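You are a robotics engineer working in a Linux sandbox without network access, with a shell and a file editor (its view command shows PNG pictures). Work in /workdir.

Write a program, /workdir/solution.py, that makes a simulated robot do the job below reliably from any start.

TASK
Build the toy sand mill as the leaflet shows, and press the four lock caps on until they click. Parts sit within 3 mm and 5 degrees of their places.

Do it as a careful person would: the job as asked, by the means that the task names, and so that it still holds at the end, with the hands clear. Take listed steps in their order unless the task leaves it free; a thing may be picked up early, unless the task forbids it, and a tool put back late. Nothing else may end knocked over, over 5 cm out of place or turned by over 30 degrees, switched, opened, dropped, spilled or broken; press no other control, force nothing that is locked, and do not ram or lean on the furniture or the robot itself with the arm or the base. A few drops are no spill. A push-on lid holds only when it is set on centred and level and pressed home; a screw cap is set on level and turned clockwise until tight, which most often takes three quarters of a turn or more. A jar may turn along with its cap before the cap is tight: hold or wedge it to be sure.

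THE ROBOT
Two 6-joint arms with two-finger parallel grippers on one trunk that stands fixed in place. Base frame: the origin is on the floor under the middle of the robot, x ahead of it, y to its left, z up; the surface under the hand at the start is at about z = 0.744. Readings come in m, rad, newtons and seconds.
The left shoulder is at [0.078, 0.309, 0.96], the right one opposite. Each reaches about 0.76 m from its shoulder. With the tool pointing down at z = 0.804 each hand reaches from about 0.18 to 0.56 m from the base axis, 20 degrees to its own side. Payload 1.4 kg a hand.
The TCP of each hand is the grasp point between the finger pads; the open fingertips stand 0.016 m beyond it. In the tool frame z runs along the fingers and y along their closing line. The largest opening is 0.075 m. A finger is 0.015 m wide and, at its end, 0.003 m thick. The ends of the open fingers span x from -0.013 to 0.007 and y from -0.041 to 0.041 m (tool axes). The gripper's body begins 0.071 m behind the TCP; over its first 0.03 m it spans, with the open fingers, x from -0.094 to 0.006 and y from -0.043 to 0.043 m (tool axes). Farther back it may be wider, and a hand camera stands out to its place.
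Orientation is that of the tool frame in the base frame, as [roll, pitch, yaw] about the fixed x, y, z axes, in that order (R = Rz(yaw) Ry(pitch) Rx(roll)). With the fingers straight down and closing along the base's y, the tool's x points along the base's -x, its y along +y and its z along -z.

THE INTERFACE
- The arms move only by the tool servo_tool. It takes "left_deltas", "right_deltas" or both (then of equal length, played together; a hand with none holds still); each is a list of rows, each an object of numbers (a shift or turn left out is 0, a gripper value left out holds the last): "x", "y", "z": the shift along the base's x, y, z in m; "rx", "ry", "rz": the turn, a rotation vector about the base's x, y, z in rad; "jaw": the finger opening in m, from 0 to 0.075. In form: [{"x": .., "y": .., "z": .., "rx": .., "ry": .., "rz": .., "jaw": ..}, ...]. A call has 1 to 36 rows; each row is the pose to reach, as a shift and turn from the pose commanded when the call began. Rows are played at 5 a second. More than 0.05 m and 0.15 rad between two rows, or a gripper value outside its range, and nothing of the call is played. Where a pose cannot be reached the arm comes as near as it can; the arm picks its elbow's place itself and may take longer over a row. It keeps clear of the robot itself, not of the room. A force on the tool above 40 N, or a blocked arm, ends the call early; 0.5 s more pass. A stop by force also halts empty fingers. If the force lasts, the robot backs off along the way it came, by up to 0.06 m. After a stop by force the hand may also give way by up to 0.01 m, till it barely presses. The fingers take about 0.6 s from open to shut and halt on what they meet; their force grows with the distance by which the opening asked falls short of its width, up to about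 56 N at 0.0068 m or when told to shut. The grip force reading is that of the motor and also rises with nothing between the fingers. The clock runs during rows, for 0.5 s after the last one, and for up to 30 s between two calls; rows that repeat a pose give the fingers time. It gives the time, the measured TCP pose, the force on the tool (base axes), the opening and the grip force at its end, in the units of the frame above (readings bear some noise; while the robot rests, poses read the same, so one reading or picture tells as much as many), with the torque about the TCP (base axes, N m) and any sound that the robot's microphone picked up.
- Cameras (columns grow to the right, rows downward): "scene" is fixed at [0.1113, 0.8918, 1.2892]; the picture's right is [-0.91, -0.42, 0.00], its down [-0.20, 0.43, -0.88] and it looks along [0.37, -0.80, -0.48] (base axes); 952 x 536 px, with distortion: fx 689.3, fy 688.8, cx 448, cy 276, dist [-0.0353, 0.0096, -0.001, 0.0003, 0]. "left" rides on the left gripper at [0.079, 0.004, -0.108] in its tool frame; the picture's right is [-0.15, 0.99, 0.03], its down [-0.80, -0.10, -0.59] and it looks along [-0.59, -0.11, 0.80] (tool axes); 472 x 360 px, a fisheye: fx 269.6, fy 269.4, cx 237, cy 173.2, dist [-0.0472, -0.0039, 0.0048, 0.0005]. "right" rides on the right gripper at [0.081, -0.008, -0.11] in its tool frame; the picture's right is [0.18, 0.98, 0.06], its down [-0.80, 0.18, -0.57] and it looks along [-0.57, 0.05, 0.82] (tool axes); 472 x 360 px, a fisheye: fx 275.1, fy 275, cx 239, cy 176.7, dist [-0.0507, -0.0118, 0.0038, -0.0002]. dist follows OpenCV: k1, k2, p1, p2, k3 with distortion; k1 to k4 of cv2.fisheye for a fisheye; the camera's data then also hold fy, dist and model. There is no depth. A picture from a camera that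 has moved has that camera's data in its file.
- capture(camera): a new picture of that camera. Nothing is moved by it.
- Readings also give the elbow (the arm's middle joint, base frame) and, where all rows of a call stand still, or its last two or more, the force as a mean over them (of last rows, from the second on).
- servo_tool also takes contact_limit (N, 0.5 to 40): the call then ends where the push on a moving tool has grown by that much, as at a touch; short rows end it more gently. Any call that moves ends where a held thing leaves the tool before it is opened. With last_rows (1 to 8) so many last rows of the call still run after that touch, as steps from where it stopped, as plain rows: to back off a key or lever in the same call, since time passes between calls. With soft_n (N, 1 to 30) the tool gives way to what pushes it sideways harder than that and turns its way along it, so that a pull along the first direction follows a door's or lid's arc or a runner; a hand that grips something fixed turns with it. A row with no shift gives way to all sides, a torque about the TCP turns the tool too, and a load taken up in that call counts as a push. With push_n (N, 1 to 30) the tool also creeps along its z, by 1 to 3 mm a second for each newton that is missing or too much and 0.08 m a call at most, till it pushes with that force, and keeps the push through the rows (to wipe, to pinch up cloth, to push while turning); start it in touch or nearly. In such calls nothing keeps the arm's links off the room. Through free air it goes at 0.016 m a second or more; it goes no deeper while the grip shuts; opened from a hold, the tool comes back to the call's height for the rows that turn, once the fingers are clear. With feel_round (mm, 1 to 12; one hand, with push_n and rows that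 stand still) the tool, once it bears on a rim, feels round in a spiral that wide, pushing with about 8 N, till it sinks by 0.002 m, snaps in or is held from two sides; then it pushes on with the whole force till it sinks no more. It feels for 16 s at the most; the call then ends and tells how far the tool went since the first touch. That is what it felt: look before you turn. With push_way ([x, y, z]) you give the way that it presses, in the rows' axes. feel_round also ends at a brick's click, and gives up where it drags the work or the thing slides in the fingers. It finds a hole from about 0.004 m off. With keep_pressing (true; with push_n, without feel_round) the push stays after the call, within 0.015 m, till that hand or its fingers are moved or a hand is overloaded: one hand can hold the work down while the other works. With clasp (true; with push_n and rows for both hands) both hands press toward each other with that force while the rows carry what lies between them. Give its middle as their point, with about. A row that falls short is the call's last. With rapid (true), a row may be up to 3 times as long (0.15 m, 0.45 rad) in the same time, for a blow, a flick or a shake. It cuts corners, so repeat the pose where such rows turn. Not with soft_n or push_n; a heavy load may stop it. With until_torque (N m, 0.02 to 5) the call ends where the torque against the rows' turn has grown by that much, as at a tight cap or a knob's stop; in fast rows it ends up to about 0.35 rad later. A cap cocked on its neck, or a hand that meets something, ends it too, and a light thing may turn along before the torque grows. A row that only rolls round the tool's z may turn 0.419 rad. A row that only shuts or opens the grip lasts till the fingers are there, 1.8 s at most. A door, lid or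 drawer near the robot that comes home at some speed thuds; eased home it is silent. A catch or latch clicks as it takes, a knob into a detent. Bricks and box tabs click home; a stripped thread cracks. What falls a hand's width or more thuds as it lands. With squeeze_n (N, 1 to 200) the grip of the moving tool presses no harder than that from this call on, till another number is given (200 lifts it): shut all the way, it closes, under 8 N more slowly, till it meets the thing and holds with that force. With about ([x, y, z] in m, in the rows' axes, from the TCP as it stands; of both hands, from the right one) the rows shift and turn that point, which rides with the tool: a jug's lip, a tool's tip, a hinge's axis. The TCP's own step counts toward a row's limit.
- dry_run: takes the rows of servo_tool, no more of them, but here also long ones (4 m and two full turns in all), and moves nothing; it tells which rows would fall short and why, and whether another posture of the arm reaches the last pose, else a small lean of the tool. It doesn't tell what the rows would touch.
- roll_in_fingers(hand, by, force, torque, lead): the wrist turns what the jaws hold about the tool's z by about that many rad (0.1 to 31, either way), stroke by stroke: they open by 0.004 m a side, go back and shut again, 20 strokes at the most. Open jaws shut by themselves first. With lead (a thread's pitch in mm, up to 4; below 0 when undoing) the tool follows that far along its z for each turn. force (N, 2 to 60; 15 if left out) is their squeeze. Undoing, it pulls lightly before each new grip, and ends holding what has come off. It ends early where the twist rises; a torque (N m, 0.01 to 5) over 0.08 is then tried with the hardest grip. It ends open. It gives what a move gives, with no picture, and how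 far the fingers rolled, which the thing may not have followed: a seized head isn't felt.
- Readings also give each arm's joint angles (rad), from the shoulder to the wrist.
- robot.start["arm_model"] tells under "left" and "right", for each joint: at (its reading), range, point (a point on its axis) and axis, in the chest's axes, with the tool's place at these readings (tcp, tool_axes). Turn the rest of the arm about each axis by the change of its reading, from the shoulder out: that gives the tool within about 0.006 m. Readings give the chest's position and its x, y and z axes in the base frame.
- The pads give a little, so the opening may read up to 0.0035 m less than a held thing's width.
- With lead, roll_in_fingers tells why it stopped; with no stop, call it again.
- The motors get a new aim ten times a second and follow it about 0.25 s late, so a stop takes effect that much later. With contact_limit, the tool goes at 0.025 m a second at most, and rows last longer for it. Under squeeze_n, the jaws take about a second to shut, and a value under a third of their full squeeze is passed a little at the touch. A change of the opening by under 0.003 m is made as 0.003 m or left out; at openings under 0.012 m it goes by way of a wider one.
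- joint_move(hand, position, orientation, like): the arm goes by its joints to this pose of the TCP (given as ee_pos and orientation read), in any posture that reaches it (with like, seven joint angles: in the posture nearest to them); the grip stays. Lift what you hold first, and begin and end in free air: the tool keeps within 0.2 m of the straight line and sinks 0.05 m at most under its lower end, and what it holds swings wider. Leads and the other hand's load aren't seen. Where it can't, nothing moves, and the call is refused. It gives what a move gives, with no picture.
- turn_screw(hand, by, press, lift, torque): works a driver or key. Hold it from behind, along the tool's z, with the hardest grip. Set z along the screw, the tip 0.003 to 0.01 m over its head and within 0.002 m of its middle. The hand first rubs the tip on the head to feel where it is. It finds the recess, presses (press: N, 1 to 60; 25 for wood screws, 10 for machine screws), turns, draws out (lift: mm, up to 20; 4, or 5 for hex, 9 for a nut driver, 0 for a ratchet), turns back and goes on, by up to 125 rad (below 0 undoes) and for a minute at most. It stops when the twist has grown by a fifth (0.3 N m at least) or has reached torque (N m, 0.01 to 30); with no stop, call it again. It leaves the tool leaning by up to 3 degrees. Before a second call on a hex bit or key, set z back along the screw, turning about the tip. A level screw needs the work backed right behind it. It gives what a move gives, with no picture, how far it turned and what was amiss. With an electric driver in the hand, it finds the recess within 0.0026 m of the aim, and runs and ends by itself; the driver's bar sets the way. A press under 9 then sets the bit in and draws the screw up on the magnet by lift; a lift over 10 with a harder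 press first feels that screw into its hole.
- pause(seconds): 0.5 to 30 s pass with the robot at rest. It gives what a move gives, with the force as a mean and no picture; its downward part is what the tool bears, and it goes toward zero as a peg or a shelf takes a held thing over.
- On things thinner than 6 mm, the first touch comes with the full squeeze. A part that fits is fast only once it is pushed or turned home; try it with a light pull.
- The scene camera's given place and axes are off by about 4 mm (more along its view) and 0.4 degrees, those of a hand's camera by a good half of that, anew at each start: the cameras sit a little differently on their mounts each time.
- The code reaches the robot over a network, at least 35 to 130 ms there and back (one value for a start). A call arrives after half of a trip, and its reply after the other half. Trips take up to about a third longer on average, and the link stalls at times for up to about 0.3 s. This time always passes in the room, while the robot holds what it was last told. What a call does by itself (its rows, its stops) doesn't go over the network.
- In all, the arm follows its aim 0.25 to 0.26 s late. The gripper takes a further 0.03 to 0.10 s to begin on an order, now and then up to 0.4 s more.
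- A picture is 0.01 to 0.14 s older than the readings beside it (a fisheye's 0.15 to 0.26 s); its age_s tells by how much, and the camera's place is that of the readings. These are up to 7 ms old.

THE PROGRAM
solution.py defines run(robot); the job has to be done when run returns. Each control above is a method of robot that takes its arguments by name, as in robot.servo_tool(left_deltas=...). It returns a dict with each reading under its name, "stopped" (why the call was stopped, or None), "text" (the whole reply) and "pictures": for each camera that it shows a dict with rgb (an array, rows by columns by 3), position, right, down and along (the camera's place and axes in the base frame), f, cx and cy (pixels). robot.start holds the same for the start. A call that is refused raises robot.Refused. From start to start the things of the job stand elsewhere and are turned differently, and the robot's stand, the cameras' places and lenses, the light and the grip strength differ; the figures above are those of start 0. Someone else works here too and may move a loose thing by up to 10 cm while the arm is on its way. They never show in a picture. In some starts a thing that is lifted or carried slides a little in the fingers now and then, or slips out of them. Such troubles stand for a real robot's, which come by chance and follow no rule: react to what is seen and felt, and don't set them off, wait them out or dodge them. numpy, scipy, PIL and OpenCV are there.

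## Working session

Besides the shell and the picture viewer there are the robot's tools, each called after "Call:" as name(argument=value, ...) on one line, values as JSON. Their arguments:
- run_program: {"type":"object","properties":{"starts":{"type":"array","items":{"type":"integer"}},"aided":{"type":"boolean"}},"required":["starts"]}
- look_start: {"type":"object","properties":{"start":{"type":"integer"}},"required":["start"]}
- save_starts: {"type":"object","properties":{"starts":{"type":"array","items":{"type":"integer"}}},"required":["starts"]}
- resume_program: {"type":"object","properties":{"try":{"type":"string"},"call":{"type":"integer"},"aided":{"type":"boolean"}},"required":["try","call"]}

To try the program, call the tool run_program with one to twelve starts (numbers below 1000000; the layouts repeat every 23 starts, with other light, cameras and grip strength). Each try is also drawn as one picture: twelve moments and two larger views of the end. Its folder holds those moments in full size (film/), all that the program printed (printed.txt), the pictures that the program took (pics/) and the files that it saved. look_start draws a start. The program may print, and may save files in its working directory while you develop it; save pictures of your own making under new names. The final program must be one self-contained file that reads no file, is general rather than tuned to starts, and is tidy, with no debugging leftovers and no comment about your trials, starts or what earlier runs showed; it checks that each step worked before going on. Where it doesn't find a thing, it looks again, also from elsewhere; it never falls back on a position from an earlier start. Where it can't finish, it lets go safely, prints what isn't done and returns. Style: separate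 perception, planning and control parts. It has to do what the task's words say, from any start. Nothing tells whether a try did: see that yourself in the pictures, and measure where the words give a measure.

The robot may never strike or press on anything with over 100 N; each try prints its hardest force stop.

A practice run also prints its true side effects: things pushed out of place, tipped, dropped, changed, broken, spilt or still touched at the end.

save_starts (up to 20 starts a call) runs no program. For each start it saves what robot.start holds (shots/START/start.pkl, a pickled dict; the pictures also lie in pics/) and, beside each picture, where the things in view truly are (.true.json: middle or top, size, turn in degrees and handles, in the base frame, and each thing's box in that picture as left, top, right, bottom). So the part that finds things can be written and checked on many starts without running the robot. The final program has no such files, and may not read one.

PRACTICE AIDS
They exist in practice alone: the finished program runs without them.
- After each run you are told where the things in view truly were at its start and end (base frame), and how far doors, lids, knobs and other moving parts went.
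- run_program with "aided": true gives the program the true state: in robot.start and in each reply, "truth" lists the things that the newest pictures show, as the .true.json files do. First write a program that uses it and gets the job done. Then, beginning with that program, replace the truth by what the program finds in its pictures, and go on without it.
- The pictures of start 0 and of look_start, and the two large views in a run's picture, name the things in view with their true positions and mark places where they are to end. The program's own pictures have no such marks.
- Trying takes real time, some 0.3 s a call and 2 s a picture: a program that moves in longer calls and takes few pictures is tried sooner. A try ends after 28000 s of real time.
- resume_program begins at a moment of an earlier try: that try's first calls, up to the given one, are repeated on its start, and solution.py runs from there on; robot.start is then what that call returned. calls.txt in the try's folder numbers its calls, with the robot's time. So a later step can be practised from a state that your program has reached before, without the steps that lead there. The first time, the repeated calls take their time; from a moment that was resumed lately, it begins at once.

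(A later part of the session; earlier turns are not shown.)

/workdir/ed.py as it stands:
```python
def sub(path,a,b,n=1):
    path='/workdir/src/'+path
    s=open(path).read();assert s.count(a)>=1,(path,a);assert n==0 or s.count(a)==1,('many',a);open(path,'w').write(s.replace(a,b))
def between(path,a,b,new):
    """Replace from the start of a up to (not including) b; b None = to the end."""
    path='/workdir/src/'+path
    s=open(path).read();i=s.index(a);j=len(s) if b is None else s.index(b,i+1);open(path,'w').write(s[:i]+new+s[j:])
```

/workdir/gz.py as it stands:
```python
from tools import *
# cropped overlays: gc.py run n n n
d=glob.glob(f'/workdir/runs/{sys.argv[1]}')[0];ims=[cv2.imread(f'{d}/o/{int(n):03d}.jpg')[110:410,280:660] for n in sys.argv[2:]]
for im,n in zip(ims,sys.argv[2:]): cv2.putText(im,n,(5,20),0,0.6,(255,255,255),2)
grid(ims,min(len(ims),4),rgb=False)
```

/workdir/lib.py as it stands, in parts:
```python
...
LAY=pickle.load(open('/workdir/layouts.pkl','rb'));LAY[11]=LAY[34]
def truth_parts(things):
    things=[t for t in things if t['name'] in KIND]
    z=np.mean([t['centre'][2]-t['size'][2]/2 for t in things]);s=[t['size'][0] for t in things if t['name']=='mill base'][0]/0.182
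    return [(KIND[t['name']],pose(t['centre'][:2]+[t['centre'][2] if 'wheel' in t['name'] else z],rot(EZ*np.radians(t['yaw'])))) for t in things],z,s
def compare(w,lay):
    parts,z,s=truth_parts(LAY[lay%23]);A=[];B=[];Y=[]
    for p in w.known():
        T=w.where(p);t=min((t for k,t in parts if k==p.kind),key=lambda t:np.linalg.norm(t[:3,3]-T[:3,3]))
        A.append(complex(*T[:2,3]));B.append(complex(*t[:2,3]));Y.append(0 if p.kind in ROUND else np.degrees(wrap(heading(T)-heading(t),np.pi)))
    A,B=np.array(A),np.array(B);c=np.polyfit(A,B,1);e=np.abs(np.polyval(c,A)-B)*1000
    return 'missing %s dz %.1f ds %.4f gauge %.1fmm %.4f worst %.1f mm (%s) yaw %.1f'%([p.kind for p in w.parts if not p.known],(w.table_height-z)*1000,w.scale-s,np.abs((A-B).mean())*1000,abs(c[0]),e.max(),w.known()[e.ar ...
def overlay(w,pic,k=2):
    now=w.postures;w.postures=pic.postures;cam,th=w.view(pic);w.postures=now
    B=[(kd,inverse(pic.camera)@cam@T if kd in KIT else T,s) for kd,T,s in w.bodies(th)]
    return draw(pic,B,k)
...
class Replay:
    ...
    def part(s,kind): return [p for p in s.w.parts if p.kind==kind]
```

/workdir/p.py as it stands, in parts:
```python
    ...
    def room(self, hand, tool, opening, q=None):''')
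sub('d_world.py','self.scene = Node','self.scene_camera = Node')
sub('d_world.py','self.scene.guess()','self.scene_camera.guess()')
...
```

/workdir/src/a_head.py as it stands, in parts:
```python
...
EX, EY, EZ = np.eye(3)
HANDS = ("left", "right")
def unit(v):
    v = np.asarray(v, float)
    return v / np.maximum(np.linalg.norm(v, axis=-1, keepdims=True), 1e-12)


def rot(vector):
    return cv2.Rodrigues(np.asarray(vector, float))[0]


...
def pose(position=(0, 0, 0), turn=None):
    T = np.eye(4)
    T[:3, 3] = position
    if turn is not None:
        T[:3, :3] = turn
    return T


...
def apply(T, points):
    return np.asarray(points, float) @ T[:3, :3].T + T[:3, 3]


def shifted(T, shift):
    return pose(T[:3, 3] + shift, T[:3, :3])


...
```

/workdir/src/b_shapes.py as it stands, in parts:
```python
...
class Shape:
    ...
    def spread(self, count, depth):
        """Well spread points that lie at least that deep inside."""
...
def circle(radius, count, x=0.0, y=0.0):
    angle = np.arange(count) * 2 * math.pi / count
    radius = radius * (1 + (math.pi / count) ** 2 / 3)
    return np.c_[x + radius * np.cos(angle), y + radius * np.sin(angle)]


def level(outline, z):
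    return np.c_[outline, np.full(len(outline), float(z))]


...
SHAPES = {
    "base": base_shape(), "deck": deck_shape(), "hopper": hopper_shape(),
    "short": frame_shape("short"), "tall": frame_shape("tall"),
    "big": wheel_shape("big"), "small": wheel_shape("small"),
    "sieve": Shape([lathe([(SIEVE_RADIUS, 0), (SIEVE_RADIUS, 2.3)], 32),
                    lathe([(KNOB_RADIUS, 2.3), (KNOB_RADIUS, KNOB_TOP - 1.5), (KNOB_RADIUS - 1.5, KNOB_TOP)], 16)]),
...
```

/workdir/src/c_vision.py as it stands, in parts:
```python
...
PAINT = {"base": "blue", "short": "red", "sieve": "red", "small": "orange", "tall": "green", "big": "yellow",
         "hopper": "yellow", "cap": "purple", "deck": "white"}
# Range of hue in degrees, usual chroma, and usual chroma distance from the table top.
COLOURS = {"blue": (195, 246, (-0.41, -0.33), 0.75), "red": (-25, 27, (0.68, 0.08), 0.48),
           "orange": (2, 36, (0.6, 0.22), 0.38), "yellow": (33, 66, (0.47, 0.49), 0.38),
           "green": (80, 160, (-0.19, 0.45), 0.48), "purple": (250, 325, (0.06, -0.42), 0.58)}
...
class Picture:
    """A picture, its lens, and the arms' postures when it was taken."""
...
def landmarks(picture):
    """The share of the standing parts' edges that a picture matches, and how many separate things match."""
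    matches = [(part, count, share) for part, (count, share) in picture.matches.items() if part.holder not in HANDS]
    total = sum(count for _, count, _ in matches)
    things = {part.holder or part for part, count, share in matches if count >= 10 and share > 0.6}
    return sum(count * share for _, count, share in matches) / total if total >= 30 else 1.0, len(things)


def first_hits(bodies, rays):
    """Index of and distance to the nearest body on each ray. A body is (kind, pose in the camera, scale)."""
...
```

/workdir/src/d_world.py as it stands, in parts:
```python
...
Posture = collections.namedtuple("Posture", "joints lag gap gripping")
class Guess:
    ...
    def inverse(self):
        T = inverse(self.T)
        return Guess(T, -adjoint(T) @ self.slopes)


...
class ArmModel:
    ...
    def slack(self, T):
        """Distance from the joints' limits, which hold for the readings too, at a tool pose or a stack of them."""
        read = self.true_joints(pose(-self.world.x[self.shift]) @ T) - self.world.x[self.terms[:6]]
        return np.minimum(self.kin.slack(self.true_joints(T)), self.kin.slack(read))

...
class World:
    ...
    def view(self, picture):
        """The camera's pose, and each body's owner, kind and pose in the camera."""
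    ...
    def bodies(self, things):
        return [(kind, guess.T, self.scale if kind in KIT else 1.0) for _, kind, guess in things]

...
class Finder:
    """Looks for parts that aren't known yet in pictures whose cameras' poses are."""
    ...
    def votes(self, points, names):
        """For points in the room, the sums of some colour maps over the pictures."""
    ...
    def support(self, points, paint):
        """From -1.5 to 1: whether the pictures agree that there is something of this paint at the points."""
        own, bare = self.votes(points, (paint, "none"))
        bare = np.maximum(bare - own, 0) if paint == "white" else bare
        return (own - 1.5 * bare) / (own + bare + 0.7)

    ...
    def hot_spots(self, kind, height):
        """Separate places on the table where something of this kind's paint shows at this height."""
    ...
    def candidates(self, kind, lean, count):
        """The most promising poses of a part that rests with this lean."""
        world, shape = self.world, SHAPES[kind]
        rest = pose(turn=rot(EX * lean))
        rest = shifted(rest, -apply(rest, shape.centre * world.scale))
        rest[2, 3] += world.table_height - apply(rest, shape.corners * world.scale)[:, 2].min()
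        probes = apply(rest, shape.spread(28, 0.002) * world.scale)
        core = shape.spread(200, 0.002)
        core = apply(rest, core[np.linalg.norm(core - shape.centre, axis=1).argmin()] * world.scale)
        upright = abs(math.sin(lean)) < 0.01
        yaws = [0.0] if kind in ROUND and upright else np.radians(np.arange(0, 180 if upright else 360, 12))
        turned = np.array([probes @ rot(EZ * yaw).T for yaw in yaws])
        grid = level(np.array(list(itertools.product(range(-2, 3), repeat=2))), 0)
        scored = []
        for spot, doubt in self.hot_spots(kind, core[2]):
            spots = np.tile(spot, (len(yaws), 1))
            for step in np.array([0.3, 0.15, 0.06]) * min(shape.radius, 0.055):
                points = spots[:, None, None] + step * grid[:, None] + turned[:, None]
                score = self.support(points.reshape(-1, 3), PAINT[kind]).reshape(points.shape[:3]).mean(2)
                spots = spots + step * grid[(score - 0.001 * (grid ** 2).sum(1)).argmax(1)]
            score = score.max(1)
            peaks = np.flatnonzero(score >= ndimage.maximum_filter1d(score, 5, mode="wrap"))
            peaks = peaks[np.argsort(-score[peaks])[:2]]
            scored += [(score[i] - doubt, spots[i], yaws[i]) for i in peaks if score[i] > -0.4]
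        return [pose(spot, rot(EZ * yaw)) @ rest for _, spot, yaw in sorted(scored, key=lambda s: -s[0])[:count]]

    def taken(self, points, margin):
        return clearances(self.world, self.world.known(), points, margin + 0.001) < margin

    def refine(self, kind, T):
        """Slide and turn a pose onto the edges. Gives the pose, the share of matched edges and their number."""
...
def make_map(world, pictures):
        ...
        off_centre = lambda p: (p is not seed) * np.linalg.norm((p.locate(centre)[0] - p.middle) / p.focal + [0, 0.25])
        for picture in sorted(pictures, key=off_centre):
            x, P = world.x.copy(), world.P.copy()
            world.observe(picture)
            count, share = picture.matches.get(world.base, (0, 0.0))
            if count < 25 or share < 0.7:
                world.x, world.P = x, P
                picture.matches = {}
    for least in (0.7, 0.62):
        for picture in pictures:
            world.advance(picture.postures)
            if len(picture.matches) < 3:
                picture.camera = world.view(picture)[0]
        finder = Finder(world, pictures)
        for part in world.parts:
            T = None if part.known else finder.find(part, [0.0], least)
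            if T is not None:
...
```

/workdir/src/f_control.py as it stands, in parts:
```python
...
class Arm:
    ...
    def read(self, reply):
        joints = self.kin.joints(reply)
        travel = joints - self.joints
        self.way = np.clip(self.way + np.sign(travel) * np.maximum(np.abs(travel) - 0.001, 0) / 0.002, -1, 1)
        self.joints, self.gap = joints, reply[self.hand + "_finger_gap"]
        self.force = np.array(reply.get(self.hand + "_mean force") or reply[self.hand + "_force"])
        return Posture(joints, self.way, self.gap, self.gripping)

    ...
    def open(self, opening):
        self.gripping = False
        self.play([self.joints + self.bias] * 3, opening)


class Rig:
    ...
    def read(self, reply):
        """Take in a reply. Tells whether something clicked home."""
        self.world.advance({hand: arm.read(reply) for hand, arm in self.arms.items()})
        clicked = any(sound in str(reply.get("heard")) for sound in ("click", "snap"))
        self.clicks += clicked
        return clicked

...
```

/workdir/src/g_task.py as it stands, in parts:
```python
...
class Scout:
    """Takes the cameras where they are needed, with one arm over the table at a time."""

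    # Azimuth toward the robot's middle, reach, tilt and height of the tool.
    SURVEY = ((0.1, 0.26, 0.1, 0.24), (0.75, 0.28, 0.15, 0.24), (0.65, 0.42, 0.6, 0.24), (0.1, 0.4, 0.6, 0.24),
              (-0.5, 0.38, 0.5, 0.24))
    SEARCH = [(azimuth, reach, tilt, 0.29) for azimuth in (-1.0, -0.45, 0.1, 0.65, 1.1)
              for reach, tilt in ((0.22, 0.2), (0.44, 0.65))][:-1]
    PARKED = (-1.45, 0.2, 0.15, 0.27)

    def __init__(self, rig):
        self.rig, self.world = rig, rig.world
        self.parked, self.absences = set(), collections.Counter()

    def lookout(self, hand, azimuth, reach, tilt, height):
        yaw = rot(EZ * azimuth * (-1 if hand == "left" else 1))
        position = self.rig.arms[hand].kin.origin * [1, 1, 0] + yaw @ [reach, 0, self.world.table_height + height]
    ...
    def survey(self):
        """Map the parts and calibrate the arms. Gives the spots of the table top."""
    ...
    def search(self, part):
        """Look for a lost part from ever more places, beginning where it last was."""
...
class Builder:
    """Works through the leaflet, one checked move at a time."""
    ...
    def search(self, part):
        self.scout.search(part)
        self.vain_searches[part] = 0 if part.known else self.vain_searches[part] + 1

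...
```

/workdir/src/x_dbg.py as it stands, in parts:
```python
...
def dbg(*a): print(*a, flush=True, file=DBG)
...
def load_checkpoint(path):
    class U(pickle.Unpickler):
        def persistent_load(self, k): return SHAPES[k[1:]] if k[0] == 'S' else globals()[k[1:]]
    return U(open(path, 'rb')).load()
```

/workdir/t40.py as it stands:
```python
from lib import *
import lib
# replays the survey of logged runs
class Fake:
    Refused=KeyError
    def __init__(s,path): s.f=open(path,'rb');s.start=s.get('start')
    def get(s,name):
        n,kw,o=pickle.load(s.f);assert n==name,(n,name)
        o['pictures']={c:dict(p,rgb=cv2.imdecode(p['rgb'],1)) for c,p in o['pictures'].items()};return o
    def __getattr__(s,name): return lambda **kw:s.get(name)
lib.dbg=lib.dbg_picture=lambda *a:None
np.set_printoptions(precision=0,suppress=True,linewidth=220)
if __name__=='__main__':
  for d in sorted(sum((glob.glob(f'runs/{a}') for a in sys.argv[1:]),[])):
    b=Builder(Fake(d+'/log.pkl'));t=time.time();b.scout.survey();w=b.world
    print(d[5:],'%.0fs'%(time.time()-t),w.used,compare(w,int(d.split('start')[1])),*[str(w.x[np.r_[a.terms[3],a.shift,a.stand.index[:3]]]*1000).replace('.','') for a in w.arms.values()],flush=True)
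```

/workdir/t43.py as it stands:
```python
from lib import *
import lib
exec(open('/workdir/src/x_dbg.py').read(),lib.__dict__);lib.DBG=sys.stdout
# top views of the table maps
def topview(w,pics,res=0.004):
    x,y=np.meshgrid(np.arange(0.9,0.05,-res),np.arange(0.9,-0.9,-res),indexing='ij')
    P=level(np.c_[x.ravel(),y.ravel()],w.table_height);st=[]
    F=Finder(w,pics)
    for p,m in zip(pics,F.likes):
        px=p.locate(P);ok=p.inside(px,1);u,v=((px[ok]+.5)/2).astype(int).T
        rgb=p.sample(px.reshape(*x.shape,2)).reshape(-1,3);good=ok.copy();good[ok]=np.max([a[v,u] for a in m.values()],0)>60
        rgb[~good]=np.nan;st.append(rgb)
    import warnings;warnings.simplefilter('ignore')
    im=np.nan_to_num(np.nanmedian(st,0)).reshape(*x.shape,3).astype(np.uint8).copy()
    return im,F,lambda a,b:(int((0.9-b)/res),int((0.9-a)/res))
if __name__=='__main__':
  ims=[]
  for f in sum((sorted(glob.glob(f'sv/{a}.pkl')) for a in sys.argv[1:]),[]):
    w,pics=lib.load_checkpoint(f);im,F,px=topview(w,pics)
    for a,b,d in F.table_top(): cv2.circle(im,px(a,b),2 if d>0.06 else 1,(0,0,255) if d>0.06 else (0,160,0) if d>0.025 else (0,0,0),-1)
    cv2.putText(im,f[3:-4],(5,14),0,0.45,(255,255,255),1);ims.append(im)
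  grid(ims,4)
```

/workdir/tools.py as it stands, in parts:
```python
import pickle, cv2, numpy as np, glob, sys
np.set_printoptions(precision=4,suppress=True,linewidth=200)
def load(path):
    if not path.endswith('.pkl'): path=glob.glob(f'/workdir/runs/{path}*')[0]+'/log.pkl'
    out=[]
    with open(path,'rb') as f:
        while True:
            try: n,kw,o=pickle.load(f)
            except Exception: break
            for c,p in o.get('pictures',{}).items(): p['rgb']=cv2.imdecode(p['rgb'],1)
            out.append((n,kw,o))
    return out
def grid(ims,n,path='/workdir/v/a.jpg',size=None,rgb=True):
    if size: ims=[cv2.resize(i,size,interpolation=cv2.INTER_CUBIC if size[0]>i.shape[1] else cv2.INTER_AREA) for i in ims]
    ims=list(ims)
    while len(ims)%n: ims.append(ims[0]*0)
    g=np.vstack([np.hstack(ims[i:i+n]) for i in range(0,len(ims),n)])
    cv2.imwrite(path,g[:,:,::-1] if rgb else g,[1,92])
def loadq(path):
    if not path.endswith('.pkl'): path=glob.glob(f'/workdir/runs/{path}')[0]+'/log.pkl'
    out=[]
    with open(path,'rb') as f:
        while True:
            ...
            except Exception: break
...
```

```bash
cd /workdir && python3 - <<'E'
from ed import *
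sub('c_vision.py','"red": (-25, 27,','"red": (-25, 26,')
sub('c_vision.py','"orange": (2, 36, (0.6, 0.22), 0.38), "yellow": (33, 66,','"orange": (0, 37, (0.6, 0.22), 0.38), "yellow": (27, 66,')
E
cat > t46.py <<'E'
from t40 import *
np.set_printoptions(precision=3)
F=lib.Finder.best_pose
def bp(s,part,lean):
    r=F(s,part,lean)
    if part.kind==sys.argv[2]:
        print(r[0],None if r[1] is None else r[1][:3,3],[(C[:2,3],round(s.refine(part.kind,C)[1],2)) for C in s.candidates(part.kind,lean,5)])
        print([(p.name,len(p.matches),round(landmarks(p)[0],2)) for p in s.pictures])
    return r
lib.Finder.best_pose=bp
b=Builder(Fake(f'runs/{sys.argv[1]}/log.pkl'));b.scout.survey();print(compare(b.world,int(sys.argv[1].split('start')[1])))
E
python3 t46.py 009_start4 hopper | sed 's/np.float64//g'& python3 t46.py 011_start21 big| sed 's/np.float64//g'; wait
```

```text
0.4 None [(array([ 0.58 , -0.062]), 0.38), (array([ 0.579, -0.059]), 0.38), (array([ 0.58 , -0.059]), 0.37), (array([ 0.579, -0.065]), 0.52), (array([ 0.589, -0.059]), 0.43)]
[('scene', 0, 1.0), ('left', 1, (1.0)), ('right', 1, (1.0)), ('left', 1, (1.0)), ('left', 1, (1.0)), ('left', 1, (1.0)), ('left', 1, (1.0)), ('left', 0, 1.0), ('right', 1, (1.0)), ('right', 1, (1.0)), ('right', 1, (1.0)), ('right', 0, 1.0), ('right', 0, 1.0)]
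0.4 None [(array([ 0.579, -0.062]), 0.4), (array([ 0.58 , -0.062]), 0.43), (array([ 0.588, -0.066]), 0.33), (array([ 0.579, -0.066]), 0.47), (array([ 0.582, -0.065]), 0.41)]
[('scene', 7, (0.85)), ('left', 8, (0.98)), ('right', 12, (0.98)), ('left', 10, (1.0)), ('left', 10, (0.95)), ('left', 8, (0.97)), ('left', 5, (0.99)), ('left', 3, (0.99)), ('right', 12, (0.95)), ('right', 9, (0.97)), ('right', 7, (0.98)), ('right', 6, (0.89)), ('right', 0, 1.0)]
missing ['big'] dz -2.9 ds 0.0040 gauge 0.8mm 0.9979 worst 0.7 mm (hopper) yaw 0.9
0.4 None [(array([ 0.267, -0.126]), 0.31), (array([ 0.268, -0.133]), 0.19), (array([ 0.271, -0.153]), 0.37), (array([0.236, 0.501]), 0.29)]
[('scene', 1, (0.96)), ('left', 1, (1.0)), ('right', 0, 1.0), ('left', 1, (1.0)), ('left', 1, (1.0)), ('left', 1, (1.0)), ('left', 1, (1.0)), ('left', 1, (1.0)), ('right', 0, 1.0), ('right', 0, 1.0), ('right', 0, 1.0), ('right', 0, 1.0), ('right', 0, 1.0)]
0.5495264495264495 [ 0.264 -0.142  0.747] [(array([ 0.267, -0.139]), 0.55), (array([0.236, 0.503]), 0.47), (array([0.236, 0.503]), 0.43), (array([0.235, 0.503]), 0.44), (array([0.417, 0.486]), 0.2)]
[('scene', 5, (0.96)), ('left', 5, (0.97)), ('right', 3, (0.99)), ('left', 5, (0.97)), ('left', 3, (0.99)), ('left', 2, (1.0)), ('left', 3, (0.99)), ('left', 3, (0.96)), ('right', 2, (1.0)), ('right', 3, (0.95)), ('right', 5, (0.95)), ('right', 2, (1.0)), ('right', 0, 1.0)]
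missing ['hopper'] dz -0.6 ds -0.0049 gauge 3.0mm 1.0035 worst 0.9 mm (cap) yaw 0.6
```

```bash
cd /workdir && cat > t47.py <<'E'
from t43 import *
np.set_printoptions(precision=2,suppress=True)
name,kind=sys.argv[1:3]
w,pics=lib.load_checkpoint(f'sv/{name}.pkl')
parts,z,s=truth_parts(LAY[int(name.split('start')[1])%23]);T=[t for k,t in parts if k==kind][0];T=shifted(T,EZ*(w.table_height-z))
P=apply(T,SHAPES[kind].spread(28,0.002))
for p in pics: print(p.name,Finder(w,[p]).votes(P,(PAINT[kind],'none')).mean(1),Finder(w,[p]).votes(level(T[:2,3]+circle(0.06,12),w.table_height),('table','none')).mean(1))
F=Finder(w,pics);print(F.support(P,PAINT[kind]).mean(),list(F.hot_spots(kind,T[2,3])))
grid([overlay(w,pics[i],1) for i in map(int,sys.argv[3:])],3,size=(640,420))
E
python3 t47.py 011_start21 big 0 2 9
```

```text
scene [0. 0.] [0. 0.]
left [0.96 0.04] [0.83 0.91]
right [0.74 0.2 ] [0.33 0.82]
left [0.9  0.09] [0.83 0.9 ]
left [0.02 0.02] [0.17 0.21]
left [0. 0.] [0. 0.]
left [0. 0.] [0. 0.]
left [0.2  0.01] [0.25 0.26]
right [0.01 0.06] [0.25 0.43]
right [0. 0.] [0. 0.]
right [0.85 0.14] [0.58 0.58]
right [0. 0.] [0. 0.]
right [0. 0.] [0. 0.]
0.6035741568283877 [(array([ 0.62, -0.06,  0.  ]), np.float64(0.0)), (array([0.42, 0.39, 0.  ]), np.float64(0.0)), (array([0.38, 0.37, 0.  ]), np.float64(0.0)), (array([0.41, 0.43, 0.  ]), np.float64(0.0)), (array([ 0.6 , -0.09,  0.  ]), np.float64(0.0))]
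```

View /workdir/v/a.jpg

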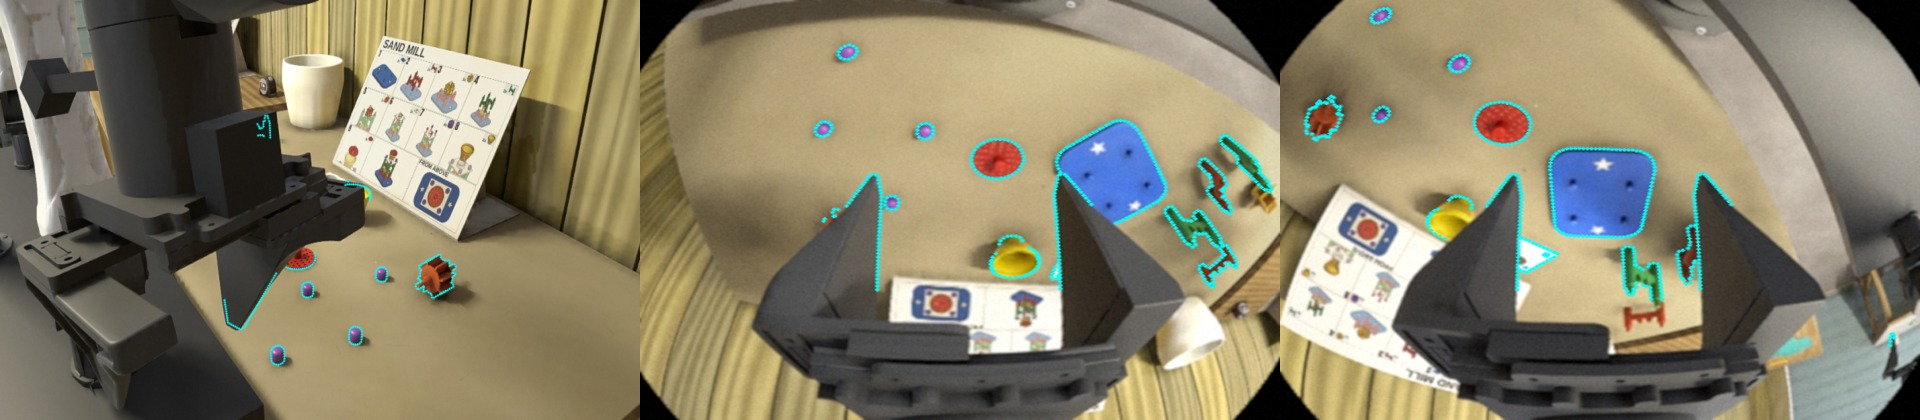

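```bash
cd /workdir && python3 - <<'E'
from ed import *
sub('d_world.py','''            scored += [(score[i] - doubt, spots[i], yaws[i]) for i in peaks if score[i] > -0.4]
''','''            scored += [(score[i] - doubt, spots[i], yaws[i]) for i in peaks
                       if score[i] > -0.4 and self.taken(spots[i] + turned[i], 0.0).mean() < 0.2]
''')
sub('d_world.py','for least in (0.7, 0.62):','for least in (0.7, 0.66, 0.62, 0.62):')
E
python3 - <<'E'
from lib import *
for l in range(23):
    st=pickle.load(open(f'shots/{l}/start.pkl','rb'));p=st['pictures']['scene']
    b=[t for k,t in truth_parts(LAY[l])[0] if k=='base'][0]
    print(l,np.round(p['position'],2),np.round(p['along'],2),b[:2,3].round(2))
E
for d in runs/01[0-3]_*; do echo -n "$(basename $d) "; grep "pic .* scene" $d/dbg.txt | grep base | awk '{split($5,a,"/"); n++; if (a[1]<10) k++} END {print k+0"/"n}'; done | column -c 160
```

```text
0 [0.11 0.89 1.29] [ 0.37 -0.8  -0.48] [0.44 0.12]
1 [ 0.29 -1.02  1.19] [ 0.24  0.89 -0.38] [ 0.48 -0.02]
2 [0.09 0.94 1.22] [ 0.35 -0.84 -0.41] [0.56 0.12]
3 [ 0.18 -0.84  1.12] [ 0.29  0.9  -0.32] [0.45 0.07]
4 [-0.08  1.    1.13] [ 0.49 -0.82 -0.29] [0.54 0.22]
5 [0.21 0.94 1.12] [ 0.25 -0.92 -0.32] [0.54 0.12]
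6 [ 0.1  -0.81  1.31] [ 0.2   0.84 -0.51] [0.38 0.05]
7 [ 0.28 -0.69  1.09] [ 0.17  0.95 -0.28] [0.44 0.31]
8 [ 0.16 -0.83  1.28] [ 0.37  0.8  -0.48] [0.43 0.09]
9 [0.12 0.27 1.86] [ 0.33 -0.16 -0.93] [0.5  0.05]
10 [0.2  0.89 1.24] [ 0.24 -0.88 -0.41] [0.5  0.02]
11 [0.83 0.58 1.23] [-0.27 -0.88 -0.39] [ 0.57 -0.35]
12 [0.14 0.18 1.78] [ 0.29 -0.19 -0.94] [0.38 0.07]
13 [0.4  1.23 1.13] [ 0.03 -0.95 -0.32] [0.5  0.31]
14 [-0.03  1.33  1.19] [ 0.38 -0.89 -0.24] [0.55 0.19]
15 [-0.02 -0.79  1.24] [ 0.64  0.66 -0.4 ] [0.49 0.05]
16 [ 0.1  -0.93  1.05] [ 0.41  0.88 -0.22] [ 0.59 -0.02]
17 [-0.09 -0.77  1.13] [ 0.58  0.76 -0.29] [0.48 0.06]
18 [0.1  0.84 1.16] [ 0.46 -0.81 -0.36] [0.54 0.07]
19 [0.17 0.86 1.22] [ 0.36 -0.86 -0.37] [0.48 0.11]
20 [0.02 0.83 1.11] [ 0.52 -0.81 -0.28] [0.4  0.02]
21 [ 0.01 -0.72  1.18] [ 0.53  0.74 -0.42] [0.42 0.06]
22 [0.12 0.93 1.22] [ 0.37 -0.84 -0.4 ] [0.34 0.11]bash: column: command not found
```

```bash
cd /workdir && python3 - <<'E'
import glob,re
for d in sorted(glob.glob('runs/01[0-3]_*')+glob.glob('runs/009*')):
    R={'left':[0,0],'right':[0,0]};h=None
    for l in open(d+'/dbg.txt'):
        if l.startswith('MOVE'): h=l.split()[2]
        m=re.search(r'pic \d+ scene .*base (\d+)/',l)
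        if m and h: R[h][0]+=int(m[1])<15;R[h][1]+=1
    print(d[9:],'L %d/%d R %d/%d'%(*R['left'],*R['right']),end=' | ')
E
```

```text
start2 L 0/48 R 0/3 | start3 L 0/74 R 0/4 | start4 L 0/27 R 0/0 | start6 L 0/63 R 0/6 | start7 L 0/52 R 0/0 | start9 L 3/36 R 0/3 | start1 L 0/18 R 0/41 | start11 L 0/0 R 0/48 | start16 L 0/36 R 0/75 | start17 L 0/24 R 0/33 | start19 L 0/55 R 0/15 | start2 L 0/59 R 0/33 | start5 L 0/43 R 0/8 | start8 L 0/21 R 0/24 | start12 L 0/25 R 0/37 | start13 L 0/33 R 0/0 | start14 L 0/55 R 0/0 | start15 L 32/42 R 0/22 | start18 L 0/63 R 0/11 | start20 L 0/19 R 0/37 | start21 L 35/35 R 0/18 | start22 L 0/9 R 0/4 | start12 L 0/36 R 0/29 | start13 L 0/53 R 0/0 | start16 L 0/8 R 0/53 | start18 L 0/39 R 0/14 | start22 L 0/21 R 0/27 | start40 L 0/20 R 0/14 | start23 L 0/29 R 0/23 | start24 L 0/15 R 0/41 | start25 L 0/51 R 0/11 | start31 L 0/27 R 0/21 | start34 L 0/0 R 0/0 | start39 L 0/3 R 0/58 | start40 L 0/18 R 0/25 | start63 L 0/19 R 0/35 | 
```

```bash
cd /workdir && cat > t48.py <<'E'
from lib import *
for l in range(23):
    st=pickle.load(open(f'shots/{l}/start.pkl','rb'));w=World(st)
    b=[t for k,t in truth_parts(LAY[l])[0] if k=='base'][0]
    P=b[:3,3]+np.random.default_rng(0).uniform([-.07,-.07,0],[.07,.07,.23],(300,3));out=[]
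    for h in HANDS:
        o=[]
        for az,reach,tilt,ht in [(-1.45,.2,.15,.27),(-1.8,.2,.15,.27),(-1.8,.17,.15,.3),(-1.0,.2,.15,.27)]:
            yaw=rot(EZ*az*(-1 if h=='left' else 1));k=w.arms[h].kin
            q=k.inverse(pose(k.origin*[1,1,0]+yaw@[reach,0,.742+ht],yaw@rot(EY*(math.pi-tilt))))
            w.postures={h:Posture(q,np.zeros(6),.075,False)};pic=Picture('scene',st['pictures']['scene'],w.postures)
            cam,th=w.view(pic);Q=apply(inverse(cam),P);wh,d=first_hits(w.bodies(th),unit(Q));o.append('%3d'%(100*(d<np.linalg.norm(Q,axis=1)).mean()))
            if l==0 and h=='left': print(q,k.slack(q))
        out.append(' '.join(o))
    print(l,' | '.join(out))
E
python3 t48.py
```

```text
[ 1.45   -0.2355  1.8892  1.3379  0.      0.    ] 0.19714231729688247
[ 1.8    -0.2355  1.8892  1.3379 -0.      0.    ] 0.09999999999999987
[ 1.8    -0.3203  1.8267  1.4851 -0.      0.    ] 0.049882772487975124
[ 1.     -0.2355  1.8892  1.3379  0.     -0.    ] 0.19714231729688247
0   0   0   0   9 |   0   0   0   0
1   0   0   0   0 |   0   0   0   0
2   0   0   0   0 |   0   0   0   0
3   0   0   0   0 |   0   0   0   0
4   0   0   0   0 |   0   0   0   0
5   0   0   0   0 |   0   0   0   0
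6   0   0   0   0 |   0   0   0  89
7   0   0   0   0 |   0   0   0   0
8   0   0   0   0 |   0   0   0   7
9   0   0   0   0 |   0   0   0   0
10   0   0   0   0 |   0   0   0   0
11   0   0   0   0 |   0   0   0   0
12   0   0   0   0 |   0   0   0   0
13   0   0   0   0 |   0   0   0   0
14   0   0   0   0 |   0   0   0   0
15   0   0   0   0 |  41   0   0  92
16   0   0   0   0 |   0   0   0   0
17   0   0   0   0 |  67  51   1  26
18   0   0   0   1 |   0   0   0   0
19   0   0   0   0 |   0   0   0   0
20   6   0   0  34 |   0   0   0   0
21   0   0   0   0 |  89   0   0  82
22   0   0   0  26 |   0   0   0   0
```

```bash
cd /workdir && python3 - <<'E'
from ed import *
sub('g_task.py','PARKED = (-1.45, 0.2, 0.15, 0.27)','PARKED = (-1.8, 0.185, 0.25, 0.3)')
E
awk '/^MOVE sieve/{k=1} k' runs/013_start23/dbg.txt | grep -v settle | sed 's/  */ /g; s/array//g' | cut -c1-170; python3 gz.py 013_start23 147 148 149 151 153 159 160 161 163 165 167 169 171 173 175 177
```

```text
MOVE sieve right tilt 38 width 15 fit cost 1.5 [ 487.8 -259.1 745.7] -> [445.5 112.8 946.8] call 355 wall 744 cpu 48
 pic 147 right sieve 90/1.00
 pic 148 right sieve 21/1.00
 seen [ 1.4 0.9 -0.5 -1.5 -1.1 1.4]
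 gap 13.7 of 15.5
 pic 149 right sieve 10/0.69
 pic 150 scene sieve 41/1.00
 in hand [ 1. -0.1 -0.4 0.8 1.9 -4. ] gap 14.1
 regain sieve
 pic 151 right sieve 14/0.57 base 8/1.00 hopper 59/0.60
 pic 152 scene sieve 6/0.17 base 59/0.98 hopper 37/0.91
SETBACK the hopper sieve isn't where it was
 pic 153 right sieve 54/1.00
 pic 154 scene sieve 52/1.00
 pic 155 right sieve 53/1.00
 pic 156 scene sieve 52/1.00
 examined sieve [ 487.3 -261.1 745.6] True [ 488.9 -260.5 745.6] 1.0
MOVE sieve right tilt 38 width 15 fit cost 2.1 [ 488.9 -260.5 745.6] -> [445.6 112.8 946.6] call 379 wall 786 cpu 51
 pic 157 right sieve 92/1.00
 pic 158 right sieve 21/1.00
 seen [ 0.7 1. -0.9 -0.2 0.2 4.5]
 gap 13.7 of 15.5
 pic 159 right sieve 9/0.44
 pic 160 scene sieve 41/1.00
 in hand [ 0.6 -0. -0.6 0.2 1.9 0.3] gap 13.7
 pic 161 right sieve 16/0.60 base 3/1.00 hopper 61/0.80
 pic 162 scene sieve 4/0.50 base 59/0.98 hopper 36/0.91
 pic 163 right sieve 116/1.00 base 0/0.00 hopper 39/0.70
 pic 164 scene sieve 112/1.00 base 59/0.98 hopper 18/0.63
 seen [-1.2 0.9 -1.5 7.6 5.9 -8.9]
 pic 165 right sieve 116/1.00 base 0/0.00 hopper 43/0.72
 pic 166 scene sieve 111/1.00 base 59/0.98 hopper 19/0.66
 seen [ -0.7 0.2 -1.5 3.6 2.3 -15. ]
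 in [ -0.5 -0. -2.1 10.2 -10.3 -6.2] [-1.7 -0.8 0.2]
 pic 167 right sieve 104/1.00 base 0/0.00 hopper 72/0.00
 pic 168 scene sieve 89/1.00 base 59/0.98 hopper 15/0.65
 seen [ 0.5 -0.5 -1.8 8.5 -9.7 -7.9]
 pic 169 right sieve 97/1.00 base 0/0.00 hopper 71/0.00
 pic 170 scene sieve 75/1.00 base 59/0.98 hopper 19/0.69
 seen [ 1.3 0.1 -0.7 15.5 -8.2 -13.9]
 pic 171 right sieve 87/1.00 base 0/0.00 hopper 69/0.00
 pic 172 scene sieve 73/1.00 base 59/1.00 hopper 16/0.66
 seen [ 0.9 0.2 -0.9 1.3 -12.3 10.9]
 pic 173 right sieve 106/1.00 base 0/0.00 hopper 84/0.56
 pic 174 scene sieve 72/1.00 base 59/1.00 hopper 22/0.65
 RESULT [ 1. 0.8 -0.2 2.2 -0.7 1047.2] [1.5 0.3 0. ]
 TRUTH [ 1.2 -1.9 218.7] z [200.5 236.8] yaw 78.0 tilt 8 base [0.444, 0.114, 0.756] 85.0
 pic 175 left base 46/0.98 tall 38/0.96 tall 38/0.97 short 32/0.93 short 28/0.99 hopper 55/0.60 sieve 118/1.00 big 34/0.61 small 10/0.81 deck 70/0.99 cap 16/1.00 cap 0/0.
 pic 176 scene base 59/1.00 tall 36/0.86 tall 40/0.97 short 18/0.94 short 25/0.96 hopper 20/0.60 sieve 75/1.00 big 41/0.46 small 30/0.67 deck 32/1.00 cap 11/1.00 cap 11/1
 pic 177 right base 55/1.00 tall 61/0.96 tall 55/0.81 short 41/0.93 short 38/0.94 hopper 33/0.33 sieve 47/1.00 big 41/0.30 small 29/0.48 deck 48/0.98 cap 23/1.00 cap 25/1
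 pic 178 scene base 59/1.00 tall 36/0.97 tall 40/0.97 short 18/1.00 short 25/0.96 hopper 20/0.56 sieve 36/1.00 big 41/0.46 small 30/0.70 deck 32/0.87 cap 11/1.00 cap 11/1
 INSPECT gone [] [('short', ([0.1, 0. , 0.2])), ('short', ([0.2, 0.3, 0.3])), ('big', ([0.9, 0.2, 0.2])), ('tall', ([0.3, 0.4, 0.3])), ('tall', ([0.3, 0.3, 0.5])), ('smal
DONE [] []
END wall 942 cpu 57
```

View /workdir/v/a.jpg

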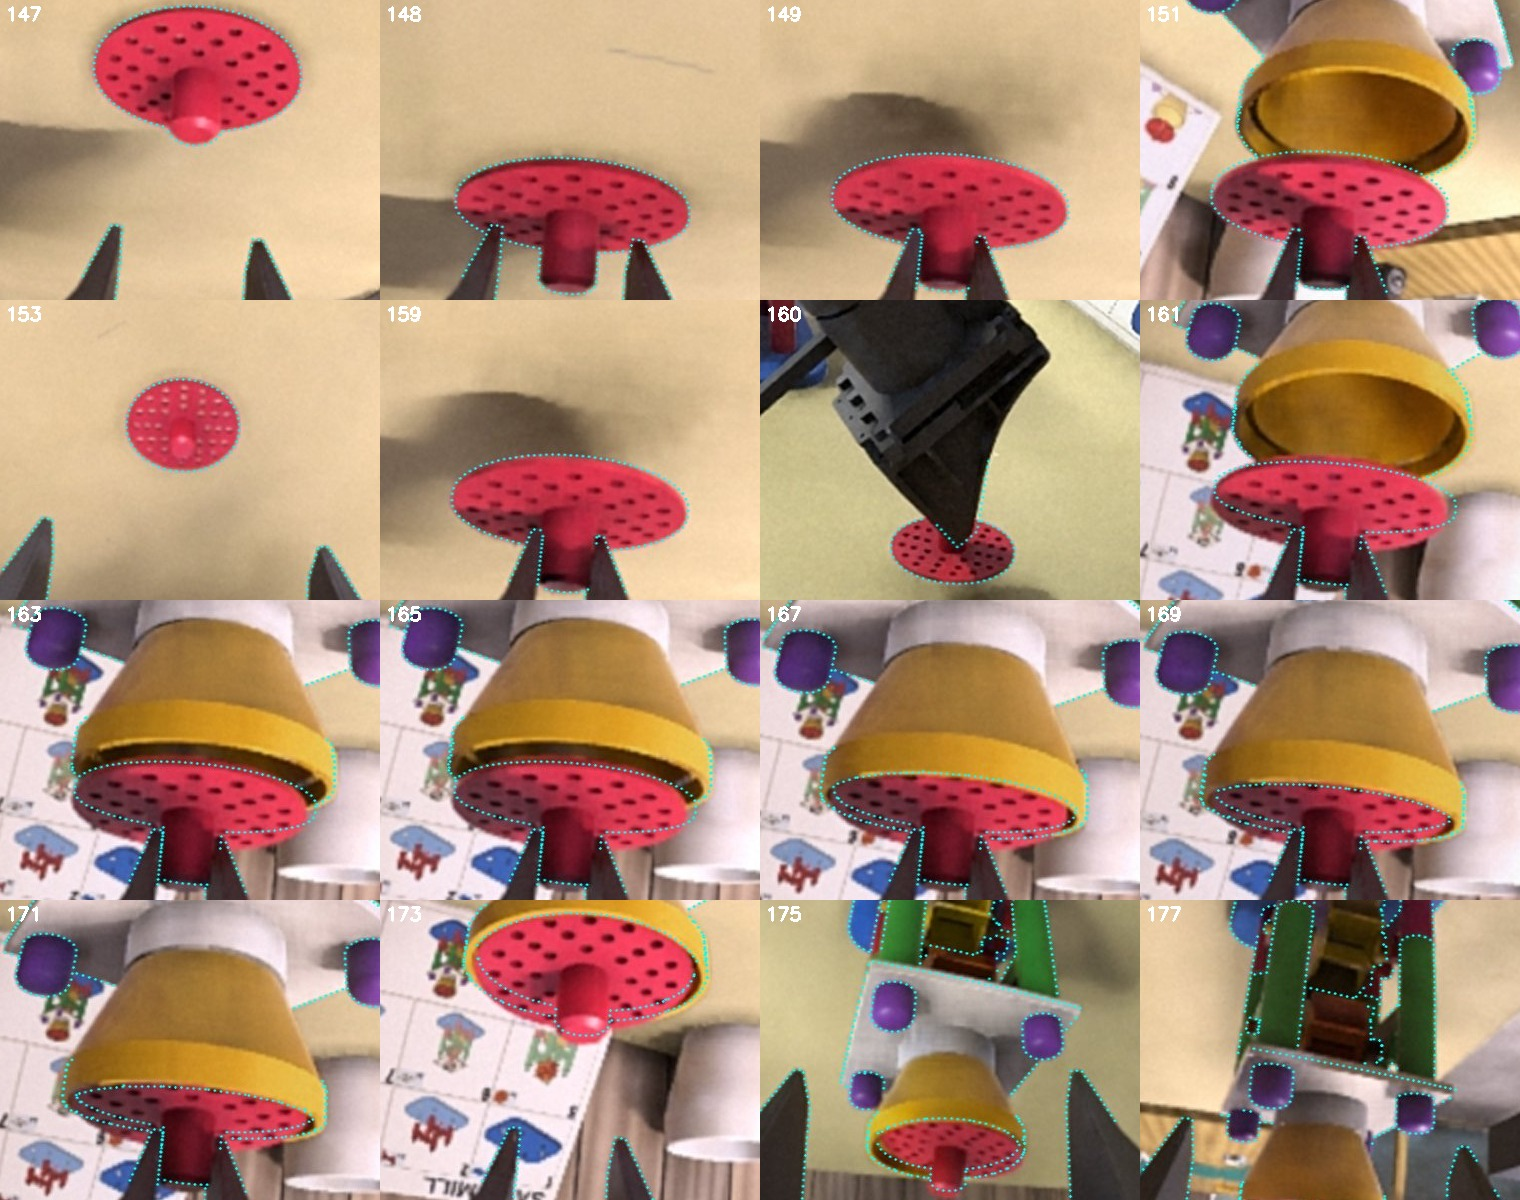

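```bash
cd /workdir && cat > t49.py <<'E'
from tools import *
import re
ims=[]
for d in sorted(glob.glob('runs/01[0-3]_*')):
    t=open(d+'/dbg.txt').read().split('MOVE ')[-1]
    if not t.startswith('sieve') or 'RESULT' not in t: continue
    tilt=int(t.split()[3]);t=t.split('RESULT')[0]
    if tilt<int(sys.argv[1]): continue
    n=re.findall(r'pic (\d+) (?:left|right) sieve (\S+) base',t);k=len(re.findall(r'pic (\d+) (?:left|right) sieve \S+ base',t.split('   in [')[0]))
    for i in (0,k-1,-1):
        im=cv2.imread(f'{d}/o/{int(n[i][0]):03d}.jpg');im=(im[50:270,320:620] if i<0 else im[190:410,320:620]).copy()
        cv2.putText(im,f'{d[5:8]}.{d[14:]} t{tilt} {n[i][1]}',(5,15),0,0.5,(0,0,0),2);ims.append(im)
print(len(ims)//3);grid(ims[:36],6,rgb=False)
E
python3 t49.py 38; grep -h "MOVE sieve.*fit" runs/01[0-3]*/dbg.txt | awk '{print $5}' | sort -n | uniq -c | tr '\n' ' '
```

```text
12
      4 20      10 30      12 38       3 45 
```

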